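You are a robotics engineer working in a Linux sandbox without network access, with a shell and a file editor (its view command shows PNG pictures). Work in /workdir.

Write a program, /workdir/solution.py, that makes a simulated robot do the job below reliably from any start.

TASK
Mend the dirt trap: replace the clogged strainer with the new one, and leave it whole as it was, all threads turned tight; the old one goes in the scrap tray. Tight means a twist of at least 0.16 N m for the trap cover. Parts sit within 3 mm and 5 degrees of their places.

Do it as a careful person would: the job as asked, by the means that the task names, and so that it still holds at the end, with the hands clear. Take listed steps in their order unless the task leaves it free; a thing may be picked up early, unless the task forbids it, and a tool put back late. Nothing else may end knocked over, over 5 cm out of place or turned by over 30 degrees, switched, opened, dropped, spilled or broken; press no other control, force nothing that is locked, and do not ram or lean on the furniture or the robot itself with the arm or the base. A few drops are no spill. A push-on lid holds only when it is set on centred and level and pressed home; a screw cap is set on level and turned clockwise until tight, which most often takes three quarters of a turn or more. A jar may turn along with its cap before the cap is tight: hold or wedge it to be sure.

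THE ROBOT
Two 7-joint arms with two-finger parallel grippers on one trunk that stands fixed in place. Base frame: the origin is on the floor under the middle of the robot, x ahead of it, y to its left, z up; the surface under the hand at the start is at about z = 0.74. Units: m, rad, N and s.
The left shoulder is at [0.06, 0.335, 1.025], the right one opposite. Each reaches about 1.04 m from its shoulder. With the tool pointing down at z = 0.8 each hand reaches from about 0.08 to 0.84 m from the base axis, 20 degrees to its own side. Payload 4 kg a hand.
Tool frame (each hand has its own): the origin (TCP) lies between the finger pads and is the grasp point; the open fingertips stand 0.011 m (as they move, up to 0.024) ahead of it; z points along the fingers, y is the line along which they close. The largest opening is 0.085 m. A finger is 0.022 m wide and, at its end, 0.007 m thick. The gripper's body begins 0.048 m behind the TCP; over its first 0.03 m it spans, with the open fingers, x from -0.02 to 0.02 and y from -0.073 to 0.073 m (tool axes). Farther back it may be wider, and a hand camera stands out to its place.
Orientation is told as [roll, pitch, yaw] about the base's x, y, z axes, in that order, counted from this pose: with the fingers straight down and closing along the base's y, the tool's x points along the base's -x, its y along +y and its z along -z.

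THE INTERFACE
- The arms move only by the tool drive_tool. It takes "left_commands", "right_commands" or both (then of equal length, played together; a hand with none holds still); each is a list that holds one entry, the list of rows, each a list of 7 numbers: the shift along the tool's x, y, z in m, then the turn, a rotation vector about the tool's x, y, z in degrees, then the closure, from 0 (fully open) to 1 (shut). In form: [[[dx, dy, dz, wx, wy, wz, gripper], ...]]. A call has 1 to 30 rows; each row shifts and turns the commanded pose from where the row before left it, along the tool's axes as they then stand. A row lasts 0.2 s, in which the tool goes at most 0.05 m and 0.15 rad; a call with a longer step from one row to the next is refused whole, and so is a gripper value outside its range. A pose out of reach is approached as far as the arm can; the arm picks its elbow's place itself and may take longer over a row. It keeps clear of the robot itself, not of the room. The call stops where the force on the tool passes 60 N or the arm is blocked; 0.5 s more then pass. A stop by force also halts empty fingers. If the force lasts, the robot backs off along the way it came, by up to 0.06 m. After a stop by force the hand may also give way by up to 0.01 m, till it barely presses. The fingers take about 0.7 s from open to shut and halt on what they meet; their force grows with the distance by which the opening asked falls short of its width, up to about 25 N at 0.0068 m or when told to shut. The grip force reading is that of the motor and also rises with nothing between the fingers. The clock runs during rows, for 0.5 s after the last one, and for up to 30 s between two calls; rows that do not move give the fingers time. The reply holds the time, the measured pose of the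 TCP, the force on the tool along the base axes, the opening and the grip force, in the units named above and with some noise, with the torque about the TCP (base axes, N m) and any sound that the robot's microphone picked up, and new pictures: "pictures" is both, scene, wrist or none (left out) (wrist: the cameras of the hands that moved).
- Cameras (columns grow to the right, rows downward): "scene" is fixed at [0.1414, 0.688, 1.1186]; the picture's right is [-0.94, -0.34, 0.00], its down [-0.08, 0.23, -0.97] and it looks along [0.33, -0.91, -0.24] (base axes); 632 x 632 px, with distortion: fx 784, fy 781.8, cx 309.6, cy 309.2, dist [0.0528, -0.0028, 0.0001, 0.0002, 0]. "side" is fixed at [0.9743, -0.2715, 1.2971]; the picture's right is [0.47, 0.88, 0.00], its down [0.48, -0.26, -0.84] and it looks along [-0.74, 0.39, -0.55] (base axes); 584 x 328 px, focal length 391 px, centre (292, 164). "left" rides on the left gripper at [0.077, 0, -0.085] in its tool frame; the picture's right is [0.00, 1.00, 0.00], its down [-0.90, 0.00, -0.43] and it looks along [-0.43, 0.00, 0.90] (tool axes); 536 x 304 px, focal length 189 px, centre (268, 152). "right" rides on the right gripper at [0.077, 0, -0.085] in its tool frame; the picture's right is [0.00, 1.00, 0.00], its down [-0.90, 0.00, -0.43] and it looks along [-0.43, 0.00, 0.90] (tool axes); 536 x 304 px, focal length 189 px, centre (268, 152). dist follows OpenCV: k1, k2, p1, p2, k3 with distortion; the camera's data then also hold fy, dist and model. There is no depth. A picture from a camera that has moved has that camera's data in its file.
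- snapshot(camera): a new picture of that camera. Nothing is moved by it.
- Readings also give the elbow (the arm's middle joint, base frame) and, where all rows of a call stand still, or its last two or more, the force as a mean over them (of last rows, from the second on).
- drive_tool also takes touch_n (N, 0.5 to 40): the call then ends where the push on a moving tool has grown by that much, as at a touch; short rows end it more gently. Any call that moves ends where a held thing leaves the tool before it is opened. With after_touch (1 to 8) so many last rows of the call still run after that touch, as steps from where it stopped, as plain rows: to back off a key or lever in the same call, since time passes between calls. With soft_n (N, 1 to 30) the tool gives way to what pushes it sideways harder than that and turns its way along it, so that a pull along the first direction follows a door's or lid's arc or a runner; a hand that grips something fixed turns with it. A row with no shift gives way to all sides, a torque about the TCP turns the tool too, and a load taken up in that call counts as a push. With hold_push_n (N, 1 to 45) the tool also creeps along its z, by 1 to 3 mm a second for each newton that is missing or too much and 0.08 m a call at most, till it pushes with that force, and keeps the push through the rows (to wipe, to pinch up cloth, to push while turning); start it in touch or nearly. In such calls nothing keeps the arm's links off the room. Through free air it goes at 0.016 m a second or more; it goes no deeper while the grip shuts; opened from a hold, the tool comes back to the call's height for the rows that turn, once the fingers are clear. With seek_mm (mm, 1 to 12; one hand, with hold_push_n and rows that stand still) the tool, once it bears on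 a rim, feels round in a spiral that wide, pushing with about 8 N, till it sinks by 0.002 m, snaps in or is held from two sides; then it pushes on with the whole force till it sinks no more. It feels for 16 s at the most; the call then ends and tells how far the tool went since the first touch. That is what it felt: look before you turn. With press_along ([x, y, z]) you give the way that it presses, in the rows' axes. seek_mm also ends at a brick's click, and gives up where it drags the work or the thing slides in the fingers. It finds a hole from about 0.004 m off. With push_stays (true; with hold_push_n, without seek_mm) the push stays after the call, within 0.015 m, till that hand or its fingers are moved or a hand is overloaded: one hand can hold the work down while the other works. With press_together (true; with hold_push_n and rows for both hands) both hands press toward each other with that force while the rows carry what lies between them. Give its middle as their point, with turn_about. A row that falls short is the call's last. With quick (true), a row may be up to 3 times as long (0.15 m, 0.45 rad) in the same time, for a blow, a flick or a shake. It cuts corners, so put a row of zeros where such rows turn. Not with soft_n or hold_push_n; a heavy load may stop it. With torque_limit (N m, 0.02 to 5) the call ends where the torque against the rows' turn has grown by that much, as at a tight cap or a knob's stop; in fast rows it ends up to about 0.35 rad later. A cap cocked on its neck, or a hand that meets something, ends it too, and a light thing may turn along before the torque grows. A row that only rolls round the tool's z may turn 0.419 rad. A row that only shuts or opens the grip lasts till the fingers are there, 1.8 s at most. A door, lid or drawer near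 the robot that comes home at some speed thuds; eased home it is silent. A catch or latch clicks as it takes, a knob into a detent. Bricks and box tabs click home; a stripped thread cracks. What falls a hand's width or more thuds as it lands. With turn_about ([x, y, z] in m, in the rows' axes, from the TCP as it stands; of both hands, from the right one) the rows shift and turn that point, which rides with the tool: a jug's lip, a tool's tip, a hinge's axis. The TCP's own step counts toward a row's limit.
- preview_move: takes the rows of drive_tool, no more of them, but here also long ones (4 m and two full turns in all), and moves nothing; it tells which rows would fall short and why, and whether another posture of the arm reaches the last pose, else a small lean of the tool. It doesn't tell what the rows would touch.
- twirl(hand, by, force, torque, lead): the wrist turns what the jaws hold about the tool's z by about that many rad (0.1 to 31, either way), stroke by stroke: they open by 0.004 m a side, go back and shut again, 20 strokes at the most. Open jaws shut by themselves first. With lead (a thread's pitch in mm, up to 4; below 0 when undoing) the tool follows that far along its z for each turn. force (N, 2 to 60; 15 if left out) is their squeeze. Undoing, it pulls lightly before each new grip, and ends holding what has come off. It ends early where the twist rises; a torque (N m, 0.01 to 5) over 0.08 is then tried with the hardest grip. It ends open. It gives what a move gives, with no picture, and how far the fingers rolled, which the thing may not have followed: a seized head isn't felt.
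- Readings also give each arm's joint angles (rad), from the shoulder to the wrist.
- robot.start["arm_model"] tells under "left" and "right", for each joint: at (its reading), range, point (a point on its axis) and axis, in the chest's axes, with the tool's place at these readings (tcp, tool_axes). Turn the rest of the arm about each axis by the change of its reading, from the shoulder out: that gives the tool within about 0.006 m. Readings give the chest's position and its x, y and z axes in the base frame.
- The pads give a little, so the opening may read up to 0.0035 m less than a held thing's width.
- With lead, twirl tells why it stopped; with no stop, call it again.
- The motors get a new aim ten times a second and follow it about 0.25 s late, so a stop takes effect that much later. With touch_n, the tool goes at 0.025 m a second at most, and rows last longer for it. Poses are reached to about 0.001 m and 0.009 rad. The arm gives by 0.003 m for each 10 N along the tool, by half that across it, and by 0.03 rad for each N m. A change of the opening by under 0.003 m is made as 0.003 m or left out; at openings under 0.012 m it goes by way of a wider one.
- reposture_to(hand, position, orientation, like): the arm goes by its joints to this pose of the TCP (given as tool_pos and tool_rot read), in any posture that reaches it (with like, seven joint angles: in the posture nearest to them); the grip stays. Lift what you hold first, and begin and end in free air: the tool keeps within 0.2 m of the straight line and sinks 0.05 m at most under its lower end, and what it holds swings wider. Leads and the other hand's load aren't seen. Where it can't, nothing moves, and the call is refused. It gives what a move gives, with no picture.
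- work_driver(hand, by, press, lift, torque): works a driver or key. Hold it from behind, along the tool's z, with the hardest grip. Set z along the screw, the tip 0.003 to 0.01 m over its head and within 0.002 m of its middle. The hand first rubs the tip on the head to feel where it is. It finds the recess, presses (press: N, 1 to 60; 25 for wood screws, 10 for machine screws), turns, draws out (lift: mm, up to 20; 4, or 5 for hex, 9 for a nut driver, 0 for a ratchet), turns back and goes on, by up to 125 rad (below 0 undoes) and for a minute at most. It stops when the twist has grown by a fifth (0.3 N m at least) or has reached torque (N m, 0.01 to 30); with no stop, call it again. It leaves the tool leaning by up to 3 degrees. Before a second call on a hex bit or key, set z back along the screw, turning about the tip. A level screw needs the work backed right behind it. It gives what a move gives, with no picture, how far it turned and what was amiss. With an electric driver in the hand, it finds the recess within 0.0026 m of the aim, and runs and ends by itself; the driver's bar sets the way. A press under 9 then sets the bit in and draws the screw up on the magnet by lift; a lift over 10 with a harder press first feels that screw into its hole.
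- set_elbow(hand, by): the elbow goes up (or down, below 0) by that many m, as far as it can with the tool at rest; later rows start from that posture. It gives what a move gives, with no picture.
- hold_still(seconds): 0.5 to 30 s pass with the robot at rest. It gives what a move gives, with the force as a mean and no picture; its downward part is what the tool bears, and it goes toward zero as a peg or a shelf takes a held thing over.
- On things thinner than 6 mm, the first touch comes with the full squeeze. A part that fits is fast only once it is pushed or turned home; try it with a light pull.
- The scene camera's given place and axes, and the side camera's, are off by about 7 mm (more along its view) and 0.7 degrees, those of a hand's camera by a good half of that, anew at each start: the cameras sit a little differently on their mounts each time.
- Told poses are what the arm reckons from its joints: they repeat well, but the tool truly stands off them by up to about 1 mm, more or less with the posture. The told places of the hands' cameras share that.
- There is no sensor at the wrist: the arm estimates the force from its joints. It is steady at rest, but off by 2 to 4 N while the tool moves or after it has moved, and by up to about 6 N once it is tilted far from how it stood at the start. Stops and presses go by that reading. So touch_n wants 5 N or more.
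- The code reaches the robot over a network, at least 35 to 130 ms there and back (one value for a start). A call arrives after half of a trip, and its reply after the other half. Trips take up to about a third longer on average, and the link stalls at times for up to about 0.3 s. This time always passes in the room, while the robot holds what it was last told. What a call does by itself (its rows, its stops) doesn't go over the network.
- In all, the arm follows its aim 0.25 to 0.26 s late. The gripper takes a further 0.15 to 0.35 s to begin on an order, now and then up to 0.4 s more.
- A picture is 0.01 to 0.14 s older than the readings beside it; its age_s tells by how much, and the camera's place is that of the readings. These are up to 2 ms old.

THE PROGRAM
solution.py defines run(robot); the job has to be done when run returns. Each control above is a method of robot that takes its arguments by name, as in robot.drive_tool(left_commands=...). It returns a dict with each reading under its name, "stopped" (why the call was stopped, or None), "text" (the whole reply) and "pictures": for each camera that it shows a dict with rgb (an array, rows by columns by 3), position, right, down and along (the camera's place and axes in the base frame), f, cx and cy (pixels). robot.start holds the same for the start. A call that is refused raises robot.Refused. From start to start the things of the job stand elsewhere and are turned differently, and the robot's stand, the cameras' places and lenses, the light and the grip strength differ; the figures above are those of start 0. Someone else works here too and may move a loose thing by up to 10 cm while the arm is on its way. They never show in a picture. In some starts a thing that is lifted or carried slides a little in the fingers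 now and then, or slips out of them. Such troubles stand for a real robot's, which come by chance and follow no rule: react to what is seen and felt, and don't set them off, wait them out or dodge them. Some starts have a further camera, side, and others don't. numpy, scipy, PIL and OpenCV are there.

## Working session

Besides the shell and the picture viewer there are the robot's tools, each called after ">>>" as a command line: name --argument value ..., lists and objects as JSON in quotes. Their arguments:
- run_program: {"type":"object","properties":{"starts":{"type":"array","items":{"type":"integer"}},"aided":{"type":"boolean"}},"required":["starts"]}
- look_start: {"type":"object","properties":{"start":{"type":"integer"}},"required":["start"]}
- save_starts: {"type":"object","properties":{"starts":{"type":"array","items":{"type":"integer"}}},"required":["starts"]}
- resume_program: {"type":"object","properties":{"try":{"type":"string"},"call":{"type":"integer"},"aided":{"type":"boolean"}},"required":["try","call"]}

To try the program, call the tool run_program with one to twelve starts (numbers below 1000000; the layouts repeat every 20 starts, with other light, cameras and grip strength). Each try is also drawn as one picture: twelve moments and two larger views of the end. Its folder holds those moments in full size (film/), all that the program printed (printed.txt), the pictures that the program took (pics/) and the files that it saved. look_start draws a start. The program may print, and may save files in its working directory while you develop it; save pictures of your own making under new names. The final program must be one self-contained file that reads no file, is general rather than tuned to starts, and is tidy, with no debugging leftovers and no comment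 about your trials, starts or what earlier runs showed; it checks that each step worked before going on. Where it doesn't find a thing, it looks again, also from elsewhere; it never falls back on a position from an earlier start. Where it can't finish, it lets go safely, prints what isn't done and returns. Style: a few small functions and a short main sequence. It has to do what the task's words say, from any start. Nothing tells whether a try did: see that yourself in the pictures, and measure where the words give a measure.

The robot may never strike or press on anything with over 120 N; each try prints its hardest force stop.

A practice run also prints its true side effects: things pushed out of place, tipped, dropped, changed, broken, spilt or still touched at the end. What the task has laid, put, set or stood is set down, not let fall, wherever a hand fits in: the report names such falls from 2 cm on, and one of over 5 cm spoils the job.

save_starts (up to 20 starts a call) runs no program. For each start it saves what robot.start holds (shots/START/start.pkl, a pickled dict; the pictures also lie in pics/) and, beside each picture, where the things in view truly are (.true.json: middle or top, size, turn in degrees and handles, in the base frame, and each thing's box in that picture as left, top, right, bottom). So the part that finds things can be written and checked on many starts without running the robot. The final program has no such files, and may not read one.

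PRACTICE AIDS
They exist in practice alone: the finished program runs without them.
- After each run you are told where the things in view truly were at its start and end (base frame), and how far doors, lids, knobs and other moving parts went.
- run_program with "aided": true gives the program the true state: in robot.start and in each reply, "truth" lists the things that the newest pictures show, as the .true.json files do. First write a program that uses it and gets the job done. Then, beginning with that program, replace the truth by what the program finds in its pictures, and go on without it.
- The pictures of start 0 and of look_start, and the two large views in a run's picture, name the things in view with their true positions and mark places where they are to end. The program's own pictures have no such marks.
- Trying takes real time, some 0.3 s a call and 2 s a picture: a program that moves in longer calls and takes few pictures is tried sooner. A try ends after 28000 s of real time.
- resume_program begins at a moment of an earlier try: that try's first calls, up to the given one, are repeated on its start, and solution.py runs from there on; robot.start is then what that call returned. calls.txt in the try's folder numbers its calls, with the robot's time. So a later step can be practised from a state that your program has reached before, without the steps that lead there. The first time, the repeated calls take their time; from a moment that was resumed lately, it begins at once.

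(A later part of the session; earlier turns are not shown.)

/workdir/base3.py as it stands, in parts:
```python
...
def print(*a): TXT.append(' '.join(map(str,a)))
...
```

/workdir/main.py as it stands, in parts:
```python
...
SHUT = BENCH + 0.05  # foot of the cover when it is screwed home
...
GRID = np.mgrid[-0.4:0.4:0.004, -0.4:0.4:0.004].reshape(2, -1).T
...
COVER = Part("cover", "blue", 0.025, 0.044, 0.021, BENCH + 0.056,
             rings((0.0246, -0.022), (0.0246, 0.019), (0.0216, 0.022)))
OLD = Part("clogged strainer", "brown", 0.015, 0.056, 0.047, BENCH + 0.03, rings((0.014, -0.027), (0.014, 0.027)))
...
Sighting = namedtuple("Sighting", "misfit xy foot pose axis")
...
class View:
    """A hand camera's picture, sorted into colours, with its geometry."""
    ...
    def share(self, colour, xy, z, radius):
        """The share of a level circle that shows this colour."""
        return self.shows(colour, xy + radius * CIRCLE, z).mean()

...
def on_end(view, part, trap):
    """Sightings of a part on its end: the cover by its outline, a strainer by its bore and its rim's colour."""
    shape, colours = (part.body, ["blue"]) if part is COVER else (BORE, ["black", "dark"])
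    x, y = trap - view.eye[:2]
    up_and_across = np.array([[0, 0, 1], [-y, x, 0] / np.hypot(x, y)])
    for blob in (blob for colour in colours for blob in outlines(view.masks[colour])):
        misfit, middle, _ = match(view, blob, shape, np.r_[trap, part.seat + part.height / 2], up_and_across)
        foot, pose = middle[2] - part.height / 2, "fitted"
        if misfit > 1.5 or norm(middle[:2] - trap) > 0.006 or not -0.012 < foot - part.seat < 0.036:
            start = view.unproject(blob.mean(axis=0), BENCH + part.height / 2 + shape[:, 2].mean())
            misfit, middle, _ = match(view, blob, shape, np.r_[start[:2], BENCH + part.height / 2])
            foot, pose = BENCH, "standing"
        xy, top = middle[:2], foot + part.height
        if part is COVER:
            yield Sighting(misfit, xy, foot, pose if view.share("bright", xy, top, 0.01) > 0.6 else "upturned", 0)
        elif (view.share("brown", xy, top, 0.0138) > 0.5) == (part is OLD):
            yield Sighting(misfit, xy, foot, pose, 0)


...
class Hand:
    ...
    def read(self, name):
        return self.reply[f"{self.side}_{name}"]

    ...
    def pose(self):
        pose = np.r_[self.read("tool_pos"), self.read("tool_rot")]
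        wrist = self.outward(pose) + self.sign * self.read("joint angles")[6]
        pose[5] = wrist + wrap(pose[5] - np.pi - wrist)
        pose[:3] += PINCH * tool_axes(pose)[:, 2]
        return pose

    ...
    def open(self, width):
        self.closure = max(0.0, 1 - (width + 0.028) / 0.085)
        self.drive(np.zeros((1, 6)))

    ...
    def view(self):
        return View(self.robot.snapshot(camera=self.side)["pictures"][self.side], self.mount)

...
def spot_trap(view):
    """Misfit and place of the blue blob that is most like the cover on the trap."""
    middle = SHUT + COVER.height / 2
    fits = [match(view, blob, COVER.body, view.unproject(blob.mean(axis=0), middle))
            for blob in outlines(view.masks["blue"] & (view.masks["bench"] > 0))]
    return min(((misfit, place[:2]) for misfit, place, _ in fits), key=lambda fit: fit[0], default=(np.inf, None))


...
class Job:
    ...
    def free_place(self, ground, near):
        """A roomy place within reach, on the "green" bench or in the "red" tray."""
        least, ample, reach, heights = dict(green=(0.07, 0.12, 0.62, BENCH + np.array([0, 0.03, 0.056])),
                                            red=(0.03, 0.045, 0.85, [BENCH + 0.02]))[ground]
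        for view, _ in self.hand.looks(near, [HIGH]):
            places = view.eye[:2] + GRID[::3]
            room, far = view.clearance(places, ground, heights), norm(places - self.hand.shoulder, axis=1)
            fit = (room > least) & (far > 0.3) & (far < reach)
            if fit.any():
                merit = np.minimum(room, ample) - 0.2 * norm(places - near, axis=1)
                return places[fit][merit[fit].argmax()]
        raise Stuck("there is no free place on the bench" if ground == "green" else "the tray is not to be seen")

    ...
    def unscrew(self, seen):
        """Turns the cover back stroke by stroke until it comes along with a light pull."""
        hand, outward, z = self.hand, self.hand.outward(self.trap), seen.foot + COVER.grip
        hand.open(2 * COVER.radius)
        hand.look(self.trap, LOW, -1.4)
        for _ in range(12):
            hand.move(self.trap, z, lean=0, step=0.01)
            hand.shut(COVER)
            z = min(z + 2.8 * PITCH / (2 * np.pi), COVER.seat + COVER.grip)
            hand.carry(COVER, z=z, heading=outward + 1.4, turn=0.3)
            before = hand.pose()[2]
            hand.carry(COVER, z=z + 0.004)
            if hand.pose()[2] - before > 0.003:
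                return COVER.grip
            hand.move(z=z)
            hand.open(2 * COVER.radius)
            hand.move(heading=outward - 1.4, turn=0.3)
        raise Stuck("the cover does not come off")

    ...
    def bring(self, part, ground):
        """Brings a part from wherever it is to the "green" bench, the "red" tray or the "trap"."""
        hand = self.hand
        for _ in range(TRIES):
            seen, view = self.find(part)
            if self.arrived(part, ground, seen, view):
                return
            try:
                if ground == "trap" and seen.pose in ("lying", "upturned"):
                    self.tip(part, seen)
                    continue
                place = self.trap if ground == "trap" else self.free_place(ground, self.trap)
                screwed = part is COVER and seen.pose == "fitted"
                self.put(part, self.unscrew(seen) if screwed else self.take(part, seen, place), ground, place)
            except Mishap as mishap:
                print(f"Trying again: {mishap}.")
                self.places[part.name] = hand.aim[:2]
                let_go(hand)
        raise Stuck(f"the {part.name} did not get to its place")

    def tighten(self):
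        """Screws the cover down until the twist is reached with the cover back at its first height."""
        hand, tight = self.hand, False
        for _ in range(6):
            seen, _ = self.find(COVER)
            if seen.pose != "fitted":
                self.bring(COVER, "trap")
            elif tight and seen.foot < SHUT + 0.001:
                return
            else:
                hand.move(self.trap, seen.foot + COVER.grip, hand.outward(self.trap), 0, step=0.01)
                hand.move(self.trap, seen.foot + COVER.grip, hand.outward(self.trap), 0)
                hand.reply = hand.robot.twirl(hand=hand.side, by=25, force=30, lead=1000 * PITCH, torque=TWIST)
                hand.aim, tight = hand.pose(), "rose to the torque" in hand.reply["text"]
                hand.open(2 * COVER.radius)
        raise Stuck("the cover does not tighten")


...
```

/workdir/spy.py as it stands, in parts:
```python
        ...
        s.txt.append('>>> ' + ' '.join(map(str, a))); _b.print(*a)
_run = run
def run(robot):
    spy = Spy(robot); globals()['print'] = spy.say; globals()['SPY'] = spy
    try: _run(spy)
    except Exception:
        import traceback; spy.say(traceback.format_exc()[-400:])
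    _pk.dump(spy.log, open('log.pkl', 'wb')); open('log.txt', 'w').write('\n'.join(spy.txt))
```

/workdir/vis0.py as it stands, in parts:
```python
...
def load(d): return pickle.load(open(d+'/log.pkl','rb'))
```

```bash
cd /workdir && python - <<'EOF'
import re
s=open('main.py').read()
s=s.replace('''        if part is COVER:
            yield Sighting(misfit, xy, foot, pose if view.share("bright", xy, top, 0.01) > 0.6 else "upturned", 0)
        elif (view.share("brown", xy, top, 0.0138) > 0.5) == (part is OLD):
            yield Sighting(misfit, xy, foot, pose, 0)
''','''        brown, dark = view.share("brown", xy, top, 0.013), view.share("dark", xy, top, 0.0138)
        if part is COVER:
            yield Sighting(misfit, xy, foot, pose if view.share("bright", xy, top, 0.01) > 0.6 else "upturned", 0)
        elif brown > 0.45 if part is OLD else brown < 0.2 and dark < 0.35:
            yield Sighting(misfit, xy, foot, pose, 0)
''')
s=s.replace('''        """A roomy place within reach, on the "green" bench or in the "red" tray."""''','''        """A roomy place within reach: near a point of the "green" bench, or amid what shows of the "red" tray."""''')
s=s.replace('''            places = view.eye[:2] + GRID[::3]
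''','''            places = view.eye[:2] + GRID
''')
s=s.replace('''                merit = np.minimum(room, ample) - 0.2 * norm(places - near, axis=1)
''','''                wish = places[fit].mean(axis=0) if ground == "red" else near
                merit = np.minimum(room, ample) - 0.2 * norm(places - wish, axis=1)
''')
s=s.replace('''                place = self.trap if ground == "trap" else self.free_place(ground, self.trap)
''','''                place = self.trap if ground == "trap" else self.free_place(ground, self.trap)
                place = self.free_place(ground, place) if ground == "red" else place
''')
s=s.replace("hand.pose()[2] - before > 0.003","hand.pose()[2] - before > 0.0015")
s=s.replace("seen.foot < SHUT + 0.001","seen.foot < SHUT + 0.002")
open('main.py','w').write(s)

s=open('spy.py').read()
s=s.replace('''_run = run
''','''_run = run
_sight = sight
def sight(view, part, trap):
    s = _sight(view, part, trap)
    t = SPY.T.get({'cover': 'trap cover'}.get(part.name, part.name))
    SPY.txt.append('      SEE %s %s | true %s' % (part.name, s and (round(float(s.misfit), 2), np.round(s.xy, 4).tolist(), round(float(s.foot), 4), s.pose, round(float(s.axis), 2)), t and (t['centre'], t['foot_top_z'][0], t['tilt'])))
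    return s
def _tagged(cls, name):
    f = getattr(cls, name)
    def g(self, *a, **k):
        SPY.txt.append('## %s %s' % (name, [x.name if isinstance(x, Part) else np.round(x, 4).tolist() if isinstance(x, (np.ndarray, float)) else x if isinstance(x, str) else '.' for x in a]))
        return f(self, *a, **k)
    setattr(cls, name, g)
for _n in ('find', 'free_place', 'take', 'unscrew', 'lower', 'put', 'tip', 'bring', 'tighten'):
    if hasattr(Job, _n): _tagged(Job, _n)
''')
open('spy.py','w').write(s)
EOF
cat main.py spy.py > solution.py
python - <<'EOF'
import json,glob
for k in range(0,20,4):
    for f in sorted(glob.glob('/workdir/shots/%d/pics/*scene.true.json'%k)):
        T=json.load(open(f)); T=T if isinstance(T,list) else T.get('things',T)
        print([(t['name'],t.get('size')) for t in T if 'tray' in t['name']])
EOF
cat > t8.py <<'EOF'
import pickle,glob,json
from main import *
class R: pass
for k in range(20):
    r=R(); r.start=pickle.load(open('shots/%d/start.pkl'%k,'rb'))
    T=json.load(open(glob.glob('shots/%d/pics/*scene.true.json'%k)[0])); T=T if isinstance(T,list) else T.get('things',T)
    c=[t['centre'] for t in T if t['name']=='trap cover']
    f=[spot_trap(View(r.start['pictures'][s],np.zeros(6))) for s in('left','right')]
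    print(k,c,[(round(float(m),2),None if p is None else np.round(p,3).tolist()) for m,p in f])
EOF
python t8.py
```

```text
[('scrap tray', [0.1, 0.13, 0.028])]
[('scrap tray', [0.1, 0.13, 0.028])]
[('scrap tray', [0.1, 0.13, 0.028])]
[('scrap tray', [0.1, 0.13, 0.028])]
[('scrap tray', [0.1, 0.13, 0.028])]
0 [[0.42, 0.01, 0.812]] [(0.32, [0.418, 0.008]), (0.4, [0.417, 0.012])]
1 [[0.47, -0.09, 0.812]] [(0.28, [0.463, -0.089]), (0.31, [0.469, -0.09])]
2 [[0.42, 0.01, 0.812]] [(0.42, [0.418, 0.006]), (0.56, [0.417, 0.007])]
3 [[0.52, -0.09, 0.812]] [(0.32, [0.51, -0.09]), (0.37, [0.526, -0.092])]
4 [[0.573, -0.05, 0.812]] [(0.34, [0.573, -0.054]), (0.46, [0.571, -0.055])]
5 [[0.42, 0.01, 0.812]] [(0.42, [0.422, 0.009]), (0.45, [0.421, 0.01])]
6 [[0.52, 0.01, 0.812]] [(0.52, [0.52, 0.002]), (0.44, [0.516, 0.009])]
7 [[0.57, -0.09, 0.812]] [(0.37, [0.575, -0.09]), (0.66, [0.576, -0.091])]
8 [[0.57, -0.14, 0.812]] [(0.57, [0.57, -0.129]), (0.35, [0.568, -0.139])]
9 [[0.42, 0.06, 0.812]] [(0.32, [0.417, 0.054]), (0.72, [0.421, 0.058])]
10 [[0.573, -0.05, 0.812]] [(0.48, [0.566, -0.052]), (0.41, [0.572, -0.056])]
11 [[0.42, 0.01, 0.812]] [(0.32, [0.415, 0.009]), (0.49, [0.418, 0.01])]
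12 [[0.42, 0.01, 0.812]] [(0.34, [0.416, 0.011]), (0.43, [0.425, 0.016])]
13 [[0.47, -0.14, 0.812]] [(0.45, [0.467, -0.142]), (0.38, [0.472, -0.147])]
14 [[0.52, -0.04, 0.812]] [(0.47, [0.519, -0.03]), (0.42, [0.519, -0.044])]
15 [[0.47, -0.09, 0.812]] [(inf, None), (0.45, [0.471, -0.099])]
16 [[0.47, -0.09, 0.812]] [(0.43, [0.471, -0.081]), (0.32, [0.473, -0.091])]
17 [[0.47, 0.01, 0.812]] [(0.42, [0.471, 0.005]), (0.44, [0.469, 0.004])]
18 [[0.47, -0.04, 0.812]] [(0.31, [0.474, -0.038]), (0.49, [0.466, -0.04])]
19 [[0.42, 0.01, 0.812]] [(0.39, [0.42, 0.01]), (0.5, [0.416, 0.004])]
```

>>> run_program --starts '[0,1,2,5,6,7,8,9]' --aided true

```text
start 0: the program ran to its end; ended at 318 s after 159 calls; force stops 0; side effects: none; picture: runs/017_start0/film.png
truly, at the start (base frame, m): new strainer middle [0.516, -0.064, 0.768], turned -67.0 degrees; trap cover middle [0.42, 0.01, 0.812], turned -180.0 degrees; trap scrap top [0.575, 0.05, 0.744], turned -180.0 degrees; scrap tray middle [0.575, 0.05, 0.754], turned -180.0 degrees; dial lid middle [0.82, -0.05, 0.746], turned -180.0 degrees
truly, at the end (base frame, m): new strainer middle [0.42, 0.009, 0.798], turned -26.0 degrees; trap cover middle [0.42, 0.01, 0.812], turned 154.0 degrees; clogged strainer middle [0.574, 0.05, 0.772], turned -166.0 degrees; trap scrap top [0.575, 0.05, 0.744], turned -180.0 degrees; scrap tray middle [0.575, 0.05, 0.754], turned -180.0 degrees
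The dirt trap is mended.

start 1: the program ran to its end; ended at 311 s after 159 calls; force stops 0; side effects: none; picture: runs/017_start1/film.png
truly, at the start (base frame, m): new strainer middle [0.364, -0.17, 0.768], turned 161.0 degrees; trap cover middle [0.47, -0.09, 0.812], turned 180.0 degrees; trap scrap top [0.625, -0.05, 0.744], turned -180.0 degrees; scrap tray middle [0.625, -0.05, 0.754], turned -180.0 degrees
truly, at the end (base frame, m): new strainer middle [0.471, -0.09, 0.798], turned 163.0 degrees; trap cover middle [0.47, -0.09, 0.812], turned 133.0 degrees; clogged strainer middle [0.624, -0.05, 0.772], turned 175.0 degrees; trap scrap top [0.625, -0.05, 0.744], turned -180.0 degrees; scrap tray middle [0.625, -0.05, 0.754], turned -180.0 degrees
The dirt trap is mended.

start 2: the program ran to its end; ended at 306 s after 156 calls; force stops 0; side effects: none; picture: runs/017_start2/film.png
truly, at the start (base frame, m): new strainer middle [0.392, 0.099, 0.768], turned 88.0 degrees; trap cover middle [0.42, 0.01, 0.812], turned -180.0 degrees; trap scrap top [0.278, 0.023, 0.744], turned 95.0 degrees; scrap tray middle [0.278, 0.023, 0.754], turned 95.0 degrees
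truly, at the end (base frame, m): new strainer middle [0.421, 0.01, 0.798], turned 133.0 degrees; trap cover middle [0.42, 0.01, 0.812], turned 149.0 degrees; clogged strainer middle [0.298, 0.045, 0.772], turned -48.0 degrees; trap scrap top [0.278, 0.023, 0.744], turned 95.0 degrees; scrap tray middle [0.278, 0.023, 0.754], turned 95.0 degrees
Trying again: the clogged strainer is not in the fingers.
The dirt trap is mended.

start 5: the program ran to its end; ended at 461 s after 265 calls; force stops 0; side effects: none; picture: runs/017_start5/film.png
truly, at the start (base frame, m): new strainer middle [0.28, -0.041, 0.768], turned -65.0 degrees; trap cover middle [0.42, 0.01, 0.812], turned -180.0 degrees; trap scrap top [0.338, 0.139, 0.744], turned 48.0 degrees; scrap tray middle [0.338, 0.139, 0.754], turned 48.0 degrees
truly, at the end (base frame, m): new strainer middle [0.421, 0.01, 0.798], turned -47.0 degrees; trap cover middle [0.42, 0.01, 0.812], turned -40.0 degrees; clogged strainer middle [0.336, 0.14, 0.772], turned -171.0 degrees; trap scrap top [0.338, 0.139, 0.744], turned 48.0 degrees; scrap tray middle [0.338, 0.139, 0.754], turned 48.0 degrees
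Trying again: the cover is not in the fingers.
Trying again: the cover is not in the fingers.
Trying again: the cover is not in the fingers.
Trying again: the cover is not in the fingers.
Trying again: the cover is not in the fingers.
The dirt trap is mended.

start 6: the program ran to its end; ended at 310 s after 157 calls; force stops 0; side effects: none; picture: runs/017_start6/film.png
truly, at the start (base frame, m): new strainer middle [0.549, 0.092, 0.768], turned 32.0 degrees; trap cover middle [0.52, 0.01, 0.812], turned -180.0 degrees; trap scrap top [0.675, 0.05, 0.744], turned -180.0 degrees; scrap tray middle [0.675, 0.05, 0.754], turned -180.0 degrees
truly, at the end (base frame, m): new strainer middle [0.52, 0.01, 0.798], turned 40.0 degrees; trap cover middle [0.52, 0.01, 0.812], turned 147.0 degrees; clogged strainer middle [0.675, 0.053, 0.772], turned -170.0 degrees; trap scrap top [0.675, 0.05, 0.744], turned -180.0 degrees; scrap tray middle [0.675, 0.05, 0.754], turned -180.0 degrees
The dirt trap is mended.

start 7: the program ran to its end; ended at 215 s after 152 calls; force stops 0; side effects: trap strainer on the floor; picture: runs/017_start7/film.png
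truly, at the start (base frame, m): new strainer middle [0.501, -0.007, 0.768], turned 86.0 degrees; trap cover middle [0.57, -0.09, 0.812], turned -180.0 degrees; trap scrap top [0.725, -0.05, 0.744], turned -180.0 degrees
truly, at the end (base frame, m): new strainer middle [0.747, 0.542, 0.015], turned -151.0 degrees; trap cover middle [0.624, -0.213, 0.762], turned 114.0 degrees; clogged strainer middle [0.724, -0.05, 0.772], turned 178.0 degrees; trap scrap top [0.725, -0.05, 0.744], turned -180.0 degrees; scrap tray middle [0.725, -0.05, 0.754], turned -180.0 degrees; dial lid middle [0.97, -0.15, 0.746], turned -180.0 degrees
Trying again: the cover is not in the fingers.
Trying again: the new strainer is not in the fingers.
Stopped: the new strainer is not to be seen within reach. Not done: fit the new strainer; set the cover on; tighten the cover.

start 8: the program ran to its end; ended at 313 s after 161 calls; force stops 0; side effects: none; picture: runs/017_start8/film.png
truly, at the start (base frame, m): new strainer middle [0.477, -0.106, 0.768], turned -7.0 degrees; trap cover middle [0.57, -0.14, 0.812], turned -180.0 degrees; trap scrap top [0.725, -0.1, 0.744], turned -180.0 degrees; scrap tray middle [0.725, -0.1, 0.754], turned -180.0 degrees
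truly, at the end (base frame, m): new strainer middle [0.57, -0.14, 0.798], turned -6.0 degrees; trap cover middle [0.57, -0.14, 0.812], turned 151.0 degrees; clogged strainer middle [0.724, -0.102, 0.772], turned -180.0 degrees; trap scrap top [0.725, -0.1, 0.744], turned -180.0 degrees; scrap tray middle [0.725, -0.1, 0.754], turned -180.0 degrees
The dirt trap is mended.

start 9: the program ran to its end; ended at 304 s after 157 calls; force stops 0; side effects: none; picture: runs/017_start9/film.png
truly, at the start (base frame, m): new strainer middle [0.274, 0.109, 0.768], turned 145.0 degrees; trap cover middle [0.42, 0.06, 0.812], turned -180.0 degrees; trap scrap top [0.404, 0.188, 0.744], turned -132.0 degrees; scrap tray middle [0.404, 0.188, 0.754], turned -132.0 degrees
truly, at the end (base frame, m): new strainer middle [0.42, 0.059, 0.798], turned 146.0 degrees; trap cover middle [0.42, 0.06, 0.812], turned 148.0 degrees; clogged strainer middle [0.4, 0.19, 0.772], turned -165.0 degrees; trap scrap top [0.404, 0.188, 0.744], turned -132.0 degrees; scrap tray middle [0.404, 0.188, 0.754], turned -132.0 degrees
The dirt trap is mended.
```

```bash
cd /workdir && cat > L.sh <<'EOF'
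#!/bin/bash
# usage: L.sh run from to   (call numbers)
awk -v a=${2:-0} -v b=${3:-9999} '/^[0-9]+ /{n=$1} n>=a && n<=b' runs/$1/log.txt | grep -v ' snapshot ' | sed -E 's/drive_tool/D/; s/ q\[[^]]*\]//; s/ \{\}//; s/stopped in row ([0-9]+) \((left|right) hand\): the force on the tool changed by as much.*/TOUCH row \1/; s/ Tz[-0-9.]+//' | cut -c1-${4:-220}
EOF
chmod +x L.sh; grep -n -B3 -A1 'not in the fingers' runs/017_start7/log.txt | cut -c1-250; ./L.sh 017_start7 60 135
```

```text
73-66  drive_tool {} t108.5 r [0.5683, -0.0894, 0.8733] [0.004, -0.002, -1.293] F[0.8, -0.1, -0.8] Tz-0.05 q[-0.1, 1.0, -1.1, 1.3, 0.9, 1.3, 0.8] w0.0496/37.4
74-67  drive_tool {} t111.0 r [0.6201, -0.2058, 0.8743] [0.002, -0.005, -2.562] F[-0.8, 0.9, 1.0] Tz0.01 q[-0.2, 0.9, -0.9, 1.2, 0.7, 1.3, -0.1] w0.0163/1.9
75-      stopped in row 10 (right hand): the held thing left the tool; the commanded pose is now the measured one
76:>>> Trying again: the cover is not in the fingers.
77-68  drive_tool {} t111.8 r [0.6201, -0.2059, 0.8743] [0.002, -0.005, -2.562] F[-0.6, 0.0, 0.4] Tz0.0 q[-0.2, 0.9, -0.9, 1.2, 0.7, 1.3, -0.1] w0.0/31.0
--
141-111  drive_tool {} t160.4 r [0.4976, -0.0073, 0.8738] [0.0, -0.003, 3.033] F[-0.8, 1.5, -1.0] Tz0.02 q[0.2, 0.9, -0.8, 1.4, 0.6, 1.2, -1.2] w0.0301/39.1
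142-112  drive_tool {} t161.7 r [0.5607, -0.0808, 0.8729] [-0.005, -0.007, -2.754] F[-0.8, -0.4, 0.6] Tz-0.2 q[0.0, 0.9, -0.9, 1.3, 0.7, 1.2, -0.6] w0.0/28.0
143-      stopped in row 4 (right hand): the held thing left the tool; the commanded pose is now the measured one
144:>>> Trying again: the new strainer is not in the fingers.
145-113  drive_tool {} t162.5 r [0.5607, -0.0807, 0.873] [-0.003, -0.005, -2.756] F[-1.2, -0.8, 0.5] Tz-0.16 q[0.0, 0.9, -0.9, 1.3, 0.7, 1.2, -0.6] w0.0/28.3
60  D t98.6 r [0.5689, -0.0903, 0.8274] [0.0, 0.003, -1.292] F[-0.2, 0.3, -0.4] w0.0781/0.1
61  D t101.3 r [0.5687, -0.0909, 0.8282] [0.0, -0.003, 2.187] F[0.6, 0.9, 0.1] w0.0781/0.1
62  D t102.1 r [0.5687, -0.0909, 0.8275] [0.002, -0.003, 2.194] F[-0.4, 0.3, 0.7] w0.0781/0.1
63  D t104.0 r [0.5702, -0.0899, 0.8273] [-0.002, -0.002, 2.195] F[0.5, 0.4, 0.9] w0.0499/38.7
64  D t106.6 r [0.5691, -0.0894, 0.8285] [0.004, -0.002, -1.293] F[1.6, 2.4, 0.4] w0.0499/38.8
65  D t107.4 r [0.5688, -0.0896, 0.8316] [0.004, 0.0, -1.292] F[0.1, 1.8, -1.0] w0.0499/38.4
## put ['cover', 0.021, 'green', [0.6361, -0.2437]]
66  D t108.5 r [0.5683, -0.0894, 0.8733] [0.004, -0.002, -1.293] F[0.8, -0.1, -0.8] w0.0496/37.4
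67  D t111.0 r [0.6201, -0.2058, 0.8743] [0.002, -0.005, -2.562] F[-0.8, 0.9, 1.0] w0.0163/1.9
      stopped in row 10 (right hand): the held thing left the tool; the commanded pose is now the measured one
>>> Trying again: the cover is not in the fingers.
68  D t111.8 r [0.6201, -0.2059, 0.8743] [0.002, -0.005, -2.562] F[-0.6, 0.0, 0.4] w0.0/31.0
69  D t113.5 r [0.6201, -0.2059, 0.8743] [0.002, -0.005, -2.562] F[-0.5, -0.1, 0.4] w0.0784/0.1
## find ['cover']
70  D t114.7 r [0.6199, -0.2062, 0.8732] [0.0, -0.002, -2.913] F[0.4, -0.8, 0.9] w0.0784/0.1
      SEE cover (0.28, [0.623, -0.2133], 0.74, 'standing', 0.0) | true ([0.624, -0.213, 0.762], 0.74, 0)
## bring ['clogged strainer', 'red']
## find ['clogged strainer']
72  D t116.3 r [0.5689, -0.0904, 0.8729] [0.005, 0.002, -2.698] F[0.0, -1.2, 0.3] w0.0784/0.1
      SEE clogged strainer (0.41, [0.5685, -0.0898], 0.7716, 'fitted', 0.0) | true ([0.57, -0.09, 0.798], 0.77, 0)
## free_place ['red', [0.5688, -0.0904]]
74  D t118.0 r [0.5688, -0.0899, 0.9715] [-0.005, 0.0, -2.69] F[-1.3, -0.2, 0.9] w0.0784/0.1
76  D t121.0 r [0.5694, -0.0908, 0.9703] [0.002, 0.003, -1.091] F[-0.2, 0.0, 1.0] w0.0784/0.0
## free_place ['red', [0.7231, -0.0489]]
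78  D t124.2 r [0.7218, -0.0493, 0.9711] [-0.004, 0.108, -2.737] F[-1.6, 1.4, 0.5] w0.0784/0.0
## take ['clogged strainer', '.', [0.7219, -0.0492]]
80  D t125.5 r [0.7223, -0.0498, 0.9706] [-0.003, 0.108, -2.735] F[-1.0, 1.3, 0.2] w0.0582/0.2
81  D t127.6 r [0.5688, -0.0904, 0.8732] [0.007, 0.002, -2.695] F[1.0, 0.9, 0.2] w0.0582/0.1
83  D t128.4 r [0.5676, -0.0906, 0.8727] [0.004, 0.099, -2.693] F[-1.5, -0.2, 0.1] w0.0582/0.1
84  D t129.3 r [0.5677, -0.0898, 0.8635] [0.003, 0.098, -2.693] F[-2.3, 0.2, 1.2] w0.0582/0.1
      SEE clogged strainer (0.34, [0.5686, -0.0901], 0.7722, 'fitted', 0.0) | true ([0.57, -0.09, 0.798], 0.77, 0)
86  D t130.2 r [0.5678, -0.0899, 0.8638] [0.003, 0.1, -2.693] F[-2.3, 0.1, 1.2] w0.0582/0.1
87  D {'touch_n': 10} t132.1 r [0.5677, -0.0908, 0.83] [0.003, 0.098, -2.693] F[0.8, -0.7, 0.6] w0.0582/0.1
88  D t133.5 r [0.5677, -0.0906, 0.83] [0.003, 0.1, -2.693] F[0.4, -0.5, 1.4] w0.0301/38.4
## put ['clogged strainer', 0.0474, 'red', [0.7219, -0.0492]]
89  D t134.6 r [0.5669, -0.0912, 0.873] [0.003, 0.098, -2.693] F[-0.2, 2.1, -0.1] w0.0301/39.2
90  D t136.6 r [0.7209, -0.0497, 0.8727] [0.002, 0.103, -2.737] F[-0.5, -1.4, -0.6] w0.0301/39.0
## lower ['clogged strainer', 0.7914]
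92  D {'touch_n': 8} t139.7 r [0.721, -0.0498, 0.8139] [0.0, 0.103, -2.737] F[-0.1, 0.1, 1.3] w0.0301/38.3
93  D {'touch_n': 6} t142.3 r [0.7209, -0.0497, 0.8039] [0.0, 0.103, -2.737] F[-1.2, 1.1, 1.2] w0.0301/38.8
      TOUCH row 10
94  D t143.6 r [0.7209, -0.0496, 0.8039] [0.0, 0.103, -2.737] F[-1.1, 1.4, 0.7] w0.0589/0.1
95  D t145.3 r [0.72, -0.0491, 0.8724] [0.0, 0.103, -2.735] F[-0.6, 0.3, -1.0] w0.0589/0.1
## find ['clogged strainer']
96  D t146.2 r [0.7201, -0.0496, 0.8723] [0.0, 0.103, -2.735] F[-1.4, -0.5, -0.8] w0.0589/0.0
      SEE clogged strainer (0.19, [0.7203, -0.0508], 0.74, 'standing', 0.0) | true ([0.724, -0.05, 0.772], 0.744, 0)
## bring ['new strainer', 'trap']
## find ['new strainer']
98  D t148.1 r [0.5687, -0.0916, 0.8734] [-0.001, 0.005, -2.69] F[1.0, -2.8, 1.3] w0.0589/0.1
      SEE new strainer (0.33, [0.4981, -0.0081], 0.74, 'standing', 0.0) | true ([0.501, -0.007, 0.768], 0.74, 0)
100  D t149.6 r [0.4975, -0.0082, 0.8731] [0.005, -0.002, -2.501] F[-0.2, 1.8, 0.2] w0.0589/0.1
      SEE new strainer (0.36, [0.4982, -0.0074], 0.74, 'standing', 0.0) | true ([0.501, -0.007, 0.768], 0.74, 0)
## take ['new strainer', '.', [0.5688, -0.0904]]
102  D t150.5 r [0.4979, -0.0083, 0.8733] [0.001, -0.002, -2.503] F[-0.5, 0.8, 0.4] w0.0589/0.0
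103  D t151.2 r [0.4989, -0.0076, 0.8732] [0.001, -0.002, -2.501] F[-0.2, 0.1, 1.2] w0.0589/0.1
105  D t153.0 r [0.4993, -0.0076, 0.8737] [0.0, -0.002, 3.032] F[-0.1, 0.2, -0.1] w0.0589/0.0
106  D t154.2 r [0.4981, -0.0067, 0.8317] [0.0, -0.003, 3.033] F[-0.4, 1.4, 2.2] w0.0589/0.1
      SEE new strainer (0.21, [0.4978, -0.0069], 0.74, 'standing', 0.0) | true ([0.501, -0.007, 0.768], 0.74, 0)
108  D t155.1 r [0.4981, -0.0068, 0.8322] [0.0, -0.002, 3.033] F[-0.4, 1.2, 2.1] w0.0589/0.1
109  D {'touch_n': 10} t157.1 r [0.4974, -0.0072, 0.7969] [0.0, -0.003, 3.033] F[1.1, 1.3, 1.6] w0.0589/0.1
110  D t158.6 r [0.4979, -0.0068, 0.7977] [0.002, -0.003, 3.033] F[-0.2, -0.2, 1.2] w0.0301/39.1
## put ['new strainer', 0.0467, 'trap', [0.5688, -0.0904]]
111  D t160.4 r [0.4976, -0.0073, 0.8738] [0.0, -0.003, 3.033] F[-0.8, 1.5, -1.0] w0.0301/39.1
112  D t161.7 r [0.5607, -0.0808, 0.8729] [-0.005, -0.007, -2.754] F[-0.8, -0.4, 0.6] w0.0/28.0
      stopped in row 4 (right hand): the held thing left the tool; the commanded pose is now the measured one
>>> Trying again: the new strainer is not in the fingers.
113  D t162.5 r [0.5607, -0.0807, 0.873] [-0.003, -0.005, -2.756] F[-1.2, -0.8, 0.5] w0.0/28.3
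114  D t164.0 r [0.5607, -0.0807, 0.8731] [-0.003, -0.005, -2.758] F[-1.2, -0.8, 0.5] w0.0787/0.0
      heard: thud, thud
## find ['new strainer']
115  D t164.8 r [0.5607, -0.0806, 0.8733] [-0.005, 0.004, -2.676] F[-0.6, -0.3, 0.5] w0.0787/0.1
      SEE new strainer None | true ([0.711, 0.522, 0.015], -0.005, 90)
117  D t166.3 r [0.5598, -0.0805, 0.9713] [0.005, 0.0, -2.667] F[-0.9, -0.5, 0.1] w0.0787/0.1
      SEE new strainer None | true ([0.747, 0.542, 0.015], 0.0, 90)
119  D t169.3 r [0.5601, -0.0811, 0.9707] [0.002, 0.004, -1.073] F[0.7, 0.3, 0.4] w0.0787/0.1
      SEE new strainer None | true ([0.747, 0.542, 0.015], -0.001, 90)
121  D t174.6 r [0.5602, -0.0805, 0.9714] [0.0, 0.0, 2.009] F[0.2, 1.0, 1.3] w0.0787/0.0
      SEE new strainer None | true ([0.747, 0.542, 0.015], -0.001, 90)
123  D t181.4 r [0.5607, -0.0809, 0.9711] [0.0, 0.0, -0.21] F[-2.3, 1.2, -0.1] w0.0787/0.1
124  D t182.2 r [0.5605, -0.0806, 0.9713] [0.0, 0.002, -0.073] F[-2.0, 0.3, 0.4] w0.0787/0.1
      SEE new strainer None | true ([0.747, 0.542, 0.015], -0.001, 90)
126  D t187.1 r [0.7584, -0.0823, 0.9715] [0.0, 0.185, -2.796] F[0.1, 1.1, -0.1] w0.0787/0.2
      SEE new strainer None | true ([0.747, 0.542, 0.015], -0.001, 90)
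128  D t189.3 r [0.659, 0.092, 0.9702] [0.002, 0.151, -2.52] F[-1.1, 1.0, 1.4] w0.0787/0.0
      SEE new strainer None | true ([0.747, 0.542, 0.015], -0.001, 90)
130  D t191.5 r [0.4609, 0.0919, 0.9702] [0.004, 0.003, -2.328] F[-0.4, 1.2, 1.0] w0.0787/0.1
      SEE new strainer None | true ([0.747, 0.542, 0.015], -0.001, 90)
132  D t193.8 r [0.3603, -0.0805, 0.9716] [0.005, -0.002, -2.436] F[-0.3, -0.8, 0.9] w0.0787/0.1
      SEE new strainer None | true ([0.747, 0.542, 0.015], -0.001, 90)
134  D t195.9 r [0.4602, -0.2541, 0.9709] [-0.005, 0.0, -2.944] F[-0.9, -0.1, 0.3] w0.0787/0.0
      SEE new strainer None | true ([0.747, 0.542, 0.015], -0.001, 90)
```

View /workdir/runs/017_start7/film.png

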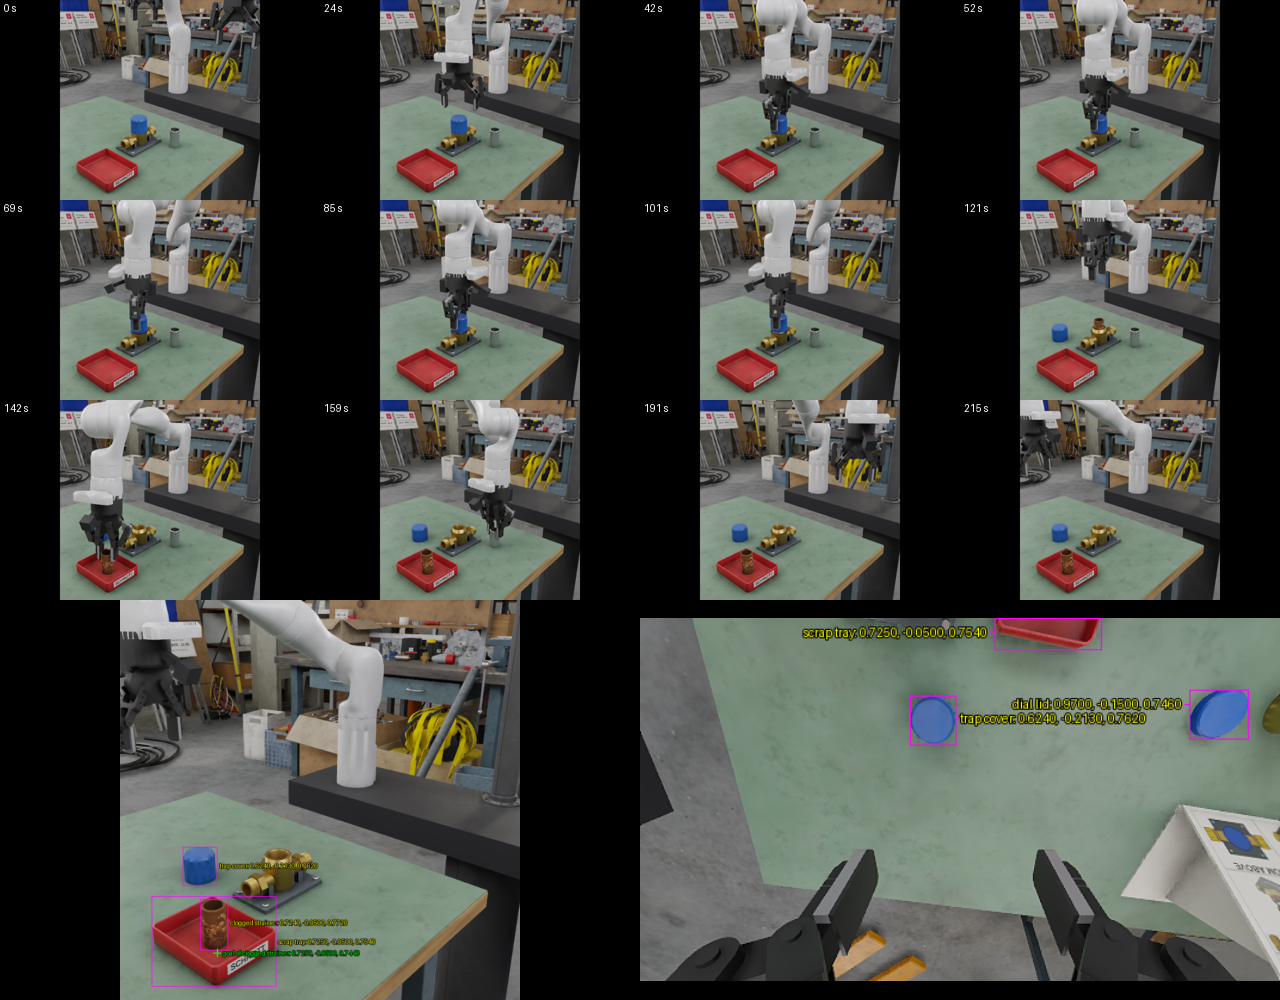

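```bash
cd /workdir && for r in 017_start5 017_start2; do echo ==== $r; ./L.sh $r 0 9999 | grep -B4 -A7 'not in the fingers'; done | cut -c1-200
```

```text
==== 017_start5
## put ['cover', 0.021, 'green', [0.36, -0.1217]]
66  D t116.2 l [0.4218, 0.0115, 0.8733] [0.005, -0.002, -2.47] F[0.7, 0.6, -0.9] w0.0497/25.3
67  D t119.2 l [0.3607, -0.1212, 0.8724] [0.002, 0.0, 2.149] F[-1.4, -1.1, 0.3] w0.036/1.3
      stopped in row 12 (left hand): the held thing left the tool; the commanded pose is now the measured one
>>> Trying again: the cover is not in the fingers.
68  D t120.0 l [0.3605, -0.1212, 0.8725] [0.001, 0.0, 2.152] F[-1.3, -1.1, -0.1] w0.0/20.2
69  D t121.8 l [0.3605, -0.1211, 0.8727] [0.001, 0.002, 2.152] F[-1.5, -1.1, -0.2] w0.0785/0.0
## find ['cover']
70  D t122.6 l [0.3605, -0.1211, 0.8727] [0.001, 0.002, 2.152] F[-1.3, -0.9, -0.3] w0.0785/0.0
      SEE cover (0.63, [0.4657, -0.0539], 0.74, 'upturned', 0.0) | true ([0.463, -0.057, 0.762], 0.74, 180)
72  D t124.4 l [0.4656, -0.0534, 0.8729] [0.004, -0.002, 2.375] F[0.0, 0.0, -1.4] w0.0785/0.0
      SEE cover (0.61, [0.4625, -0.0548], 0.74, 'upturned', 0.0) | true ([0.463, -0.057, 0.762], 0.74, 180)
--
135  D t196.6 l [0.3733, -0.1738, 0.8731] [-0.005, 0.0, 0.547] F[-0.1, 1.1, -0.1] w0.0491/24.9
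## lower ['cover', 0.7611]
137  D {'touch_n': 8} t199.7 l [0.3735, -0.1736, 0.8116] [-0.005, 0.002, 0.55] F[-1.3, -0.4, 0.0] w0.0328/2.0
      stopped in row 13 (left hand): the held thing left the tool; the commanded pose is now the measured one
>>> Trying again: the cover is not in the fingers.
138  D t201.3 l [0.3733, -0.1739, 0.8735] [-0.005, 0.002, 0.55] F[-0.2, -0.5, -0.8] w0.0/20.8
139  D t203.1 l [0.3731, -0.174, 0.873] [-0.005, 0.002, 0.55] F[-0.2, -0.4, -0.9] w0.0779/0.1
## find ['cover']
140  D t206.1 l [0.3734, -0.1734, 0.8727] [0.004, 0.002, 2.126] F[-1.6, -0.1, 0.7] w0.0779/0.1
      SEE cover (0.46, [0.3739, -0.1756], 0.74, 'upturned', 0.0) | true ([0.373, -0.177, 0.762], 0.74, 180)
## tip ['cover', '.']
## free_place ['green', [0.3739, -0.1756]]
--
187  D t277.4 l [0.5098, -0.0805, 0.7719] [0.002, 0.002, 2.402] F[-0.5, 0.3, 0.7] w0.05/26.2
## put ['cover', 0.0209, 'green', [0.3725, -0.1986], -1.5708]
188  D t279.0 l [0.5096, -0.0802, 0.8532] [0.003, 0.005, 2.393] F[-1.7, 0.1, -0.6] w0.0392/0.1
      stopped in row 6 (left hand): the held thing left the tool; the commanded pose is now the measured one
>>> Trying again: the cover is not in the fingers.
189  D t280.1 l [0.5094, -0.08, 0.8736] [0.002, 0.005, 2.394] F[-1.9, -0.3, -1.2] w0.0/20.3
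190  D t281.7 l [0.5093, -0.08, 0.8731] [0.003, 0.004, 2.394] F[-1.9, -0.3, -1.4] w0.0779/0.1
## find ['cover']
191  D t282.5 l [0.5093, -0.08, 0.8731] [0.003, 0.004, 2.394] F[-2.0, -0.1, -1.1] w0.0779/0.0
      SEE cover (0.43, [0.5115, -0.0809], 0.74, 'upturned', 0.0) | true ([0.512, -0.082, 0.762], 0.74, 180)
## tip ['cover', '.']
## free_place ['green', [0.5115, -0.0809]]
--
## put ['cover', 0.0207, 'green', [0.3691, -0.2022], -1.5708]
204  D t296.2 l [0.5106, -0.0795, 0.8732] [0.004, -0.005, 2.393] F[0.2, -0.7, -0.2] w0.0497/25.7
205  D t299.1 l [0.3962, -0.1789, 0.8726] [0.0, -0.012, 0.886] F[-0.1, 0.0, -0.8] w0.0275/1.8
      heard: thud | stopped in row 12 (left hand): the held thing left the tool; the commanded pose is now the measured one
>>> Trying again: the cover is not in the fingers.
206  D t299.9 l [0.3962, -0.179, 0.8727] [-0.002, -0.009, 0.887] F[-0.4, 0.4, -1.0] w0.0/21.1
207  D t301.5 l [0.3962, -0.179, 0.8728] [-0.002, -0.009, 0.887] F[-0.3, 0.4, -1.0] w0.0785/0.0
## find ['cover']
208  D t304.1 l [0.396, -0.1789, 0.8728] [0.001, -0.002, 2.15] F[-1.6, -0.3, 0.5] w0.0785/0.1
      SEE cover (0.14, [0.4933, -0.1774], 0.74, 'lying', 2.97) | true ([0.491, -0.178, 0.765], 0.73, 90)
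210  D t305.6 l [0.493, -0.1772, 0.8736] [0.002, -0.005, 2.273] F[-0.7, 0.6, 0.3] w0.0785/0.1
      SEE cover (0.21, [0.4925, -0.1771], 0.74, 'lying', 2.97) | true ([0.491, -0.178, 0.765], 0.73, 90)
--
222  D t320.8 l [0.4928, -0.177, 0.7761] [-0.004, -0.007, -0.177] F[-0.7, 0.7, 1.2] w0.0497/25.7
## put ['cover', 0.0251, 'green', [0.6263, 0.0833], -1.5708]
223  D t322.6 l [0.4937, -0.177, 0.8526] [0.0, -0.002, -0.176] F[-0.8, 0.5, -1.4] w0.0/8.1
      stopped in row 6 (left hand): the held thing left the tool; the commanded pose is now the measured one
>>> Trying again: the cover is not in the fingers.
224  D t323.6 l [0.4936, -0.177, 0.8731] [-0.002, -0.003, -0.176] F[-0.5, 0.9, 0.6] w0.0/21.6
225  D t325.2 l [0.4936, -0.1769, 0.8727] [0.0, -0.003, -0.176] F[-0.6, 0.5, 0.6] w0.0785/0.0
## find ['cover']
226  D t329.5 l [0.4932, -0.1767, 0.8725] [0.0, -0.002, 2.275] F[0.4, -0.2, -0.3] w0.0785/0.0
      SEE cover (0.26, [0.5549, -0.189], 0.74, 'standing', 0.0) | true ([0.553, -0.189, 0.762], 0.74, 0)
228  D t330.8 l [0.5552, -0.1876, 0.8737] [0.002, 0.101, 2.332] F[-1.5, 1.0, -0.6] w0.0785/0.1
      SEE cover (0.25, [0.5545, -0.1886], 0.74, 'standing', 0.0) | true ([0.553, -0.189, 0.762], 0.74, 0)
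==== 017_start2
## put ['clogged strainer', 0.0476, 'red', [0.2775, 0.0245]]
90  D t144.4 l [0.4207, 0.0109, 0.8729] [-0.003, 0.0, 2.41] F[1.6, -0.5, 0.1] w0.0292/39.6
91  D t145.6 l [0.3043, 0.021, 0.8738] [-0.007, 0.007, 2.225] F[0.4, -1.1, 1.0] w0.0/25.8
      stopped in row 5 (left hand): the held thing left the tool; the commanded pose is now the measured one
>>> Trying again: the clogged strainer is not in the fingers.
92  D t146.4 l [0.3044, 0.0211, 0.874] [-0.007, 0.007, 2.225] F[0.6, -0.9, 0.7] w0.0/25.6
93  D t148.2 l [0.3044, 0.021, 0.8741] [-0.007, 0.007, 2.225] F[0.7, -1.0, 0.6] w0.0784/0.0
## find ['clogged strainer']
94  D t148.9 l [0.3043, 0.0212, 0.8728] [-0.003, -0.002, 2.234] F[-0.2, -0.8, 0.2] w0.0784/0.1
      SEE clogged strainer (0.42, [0.2969, 0.0493], 0.74, 'standing', 0.0) | true ([0.298, 0.045, 0.772], 0.744, 180)
96  D t149.9 l [0.2964, 0.0491, 0.8725] [0.005, 0.0, 2.26] F[1.0, -0.3, -0.1] w0.0784/0.1
      SEE clogged strainer (0.48, [0.2973, 0.0485], 0.74, 'standing', 0.0) | true ([0.298, 0.045, 0.772], 0.744, 180)
```

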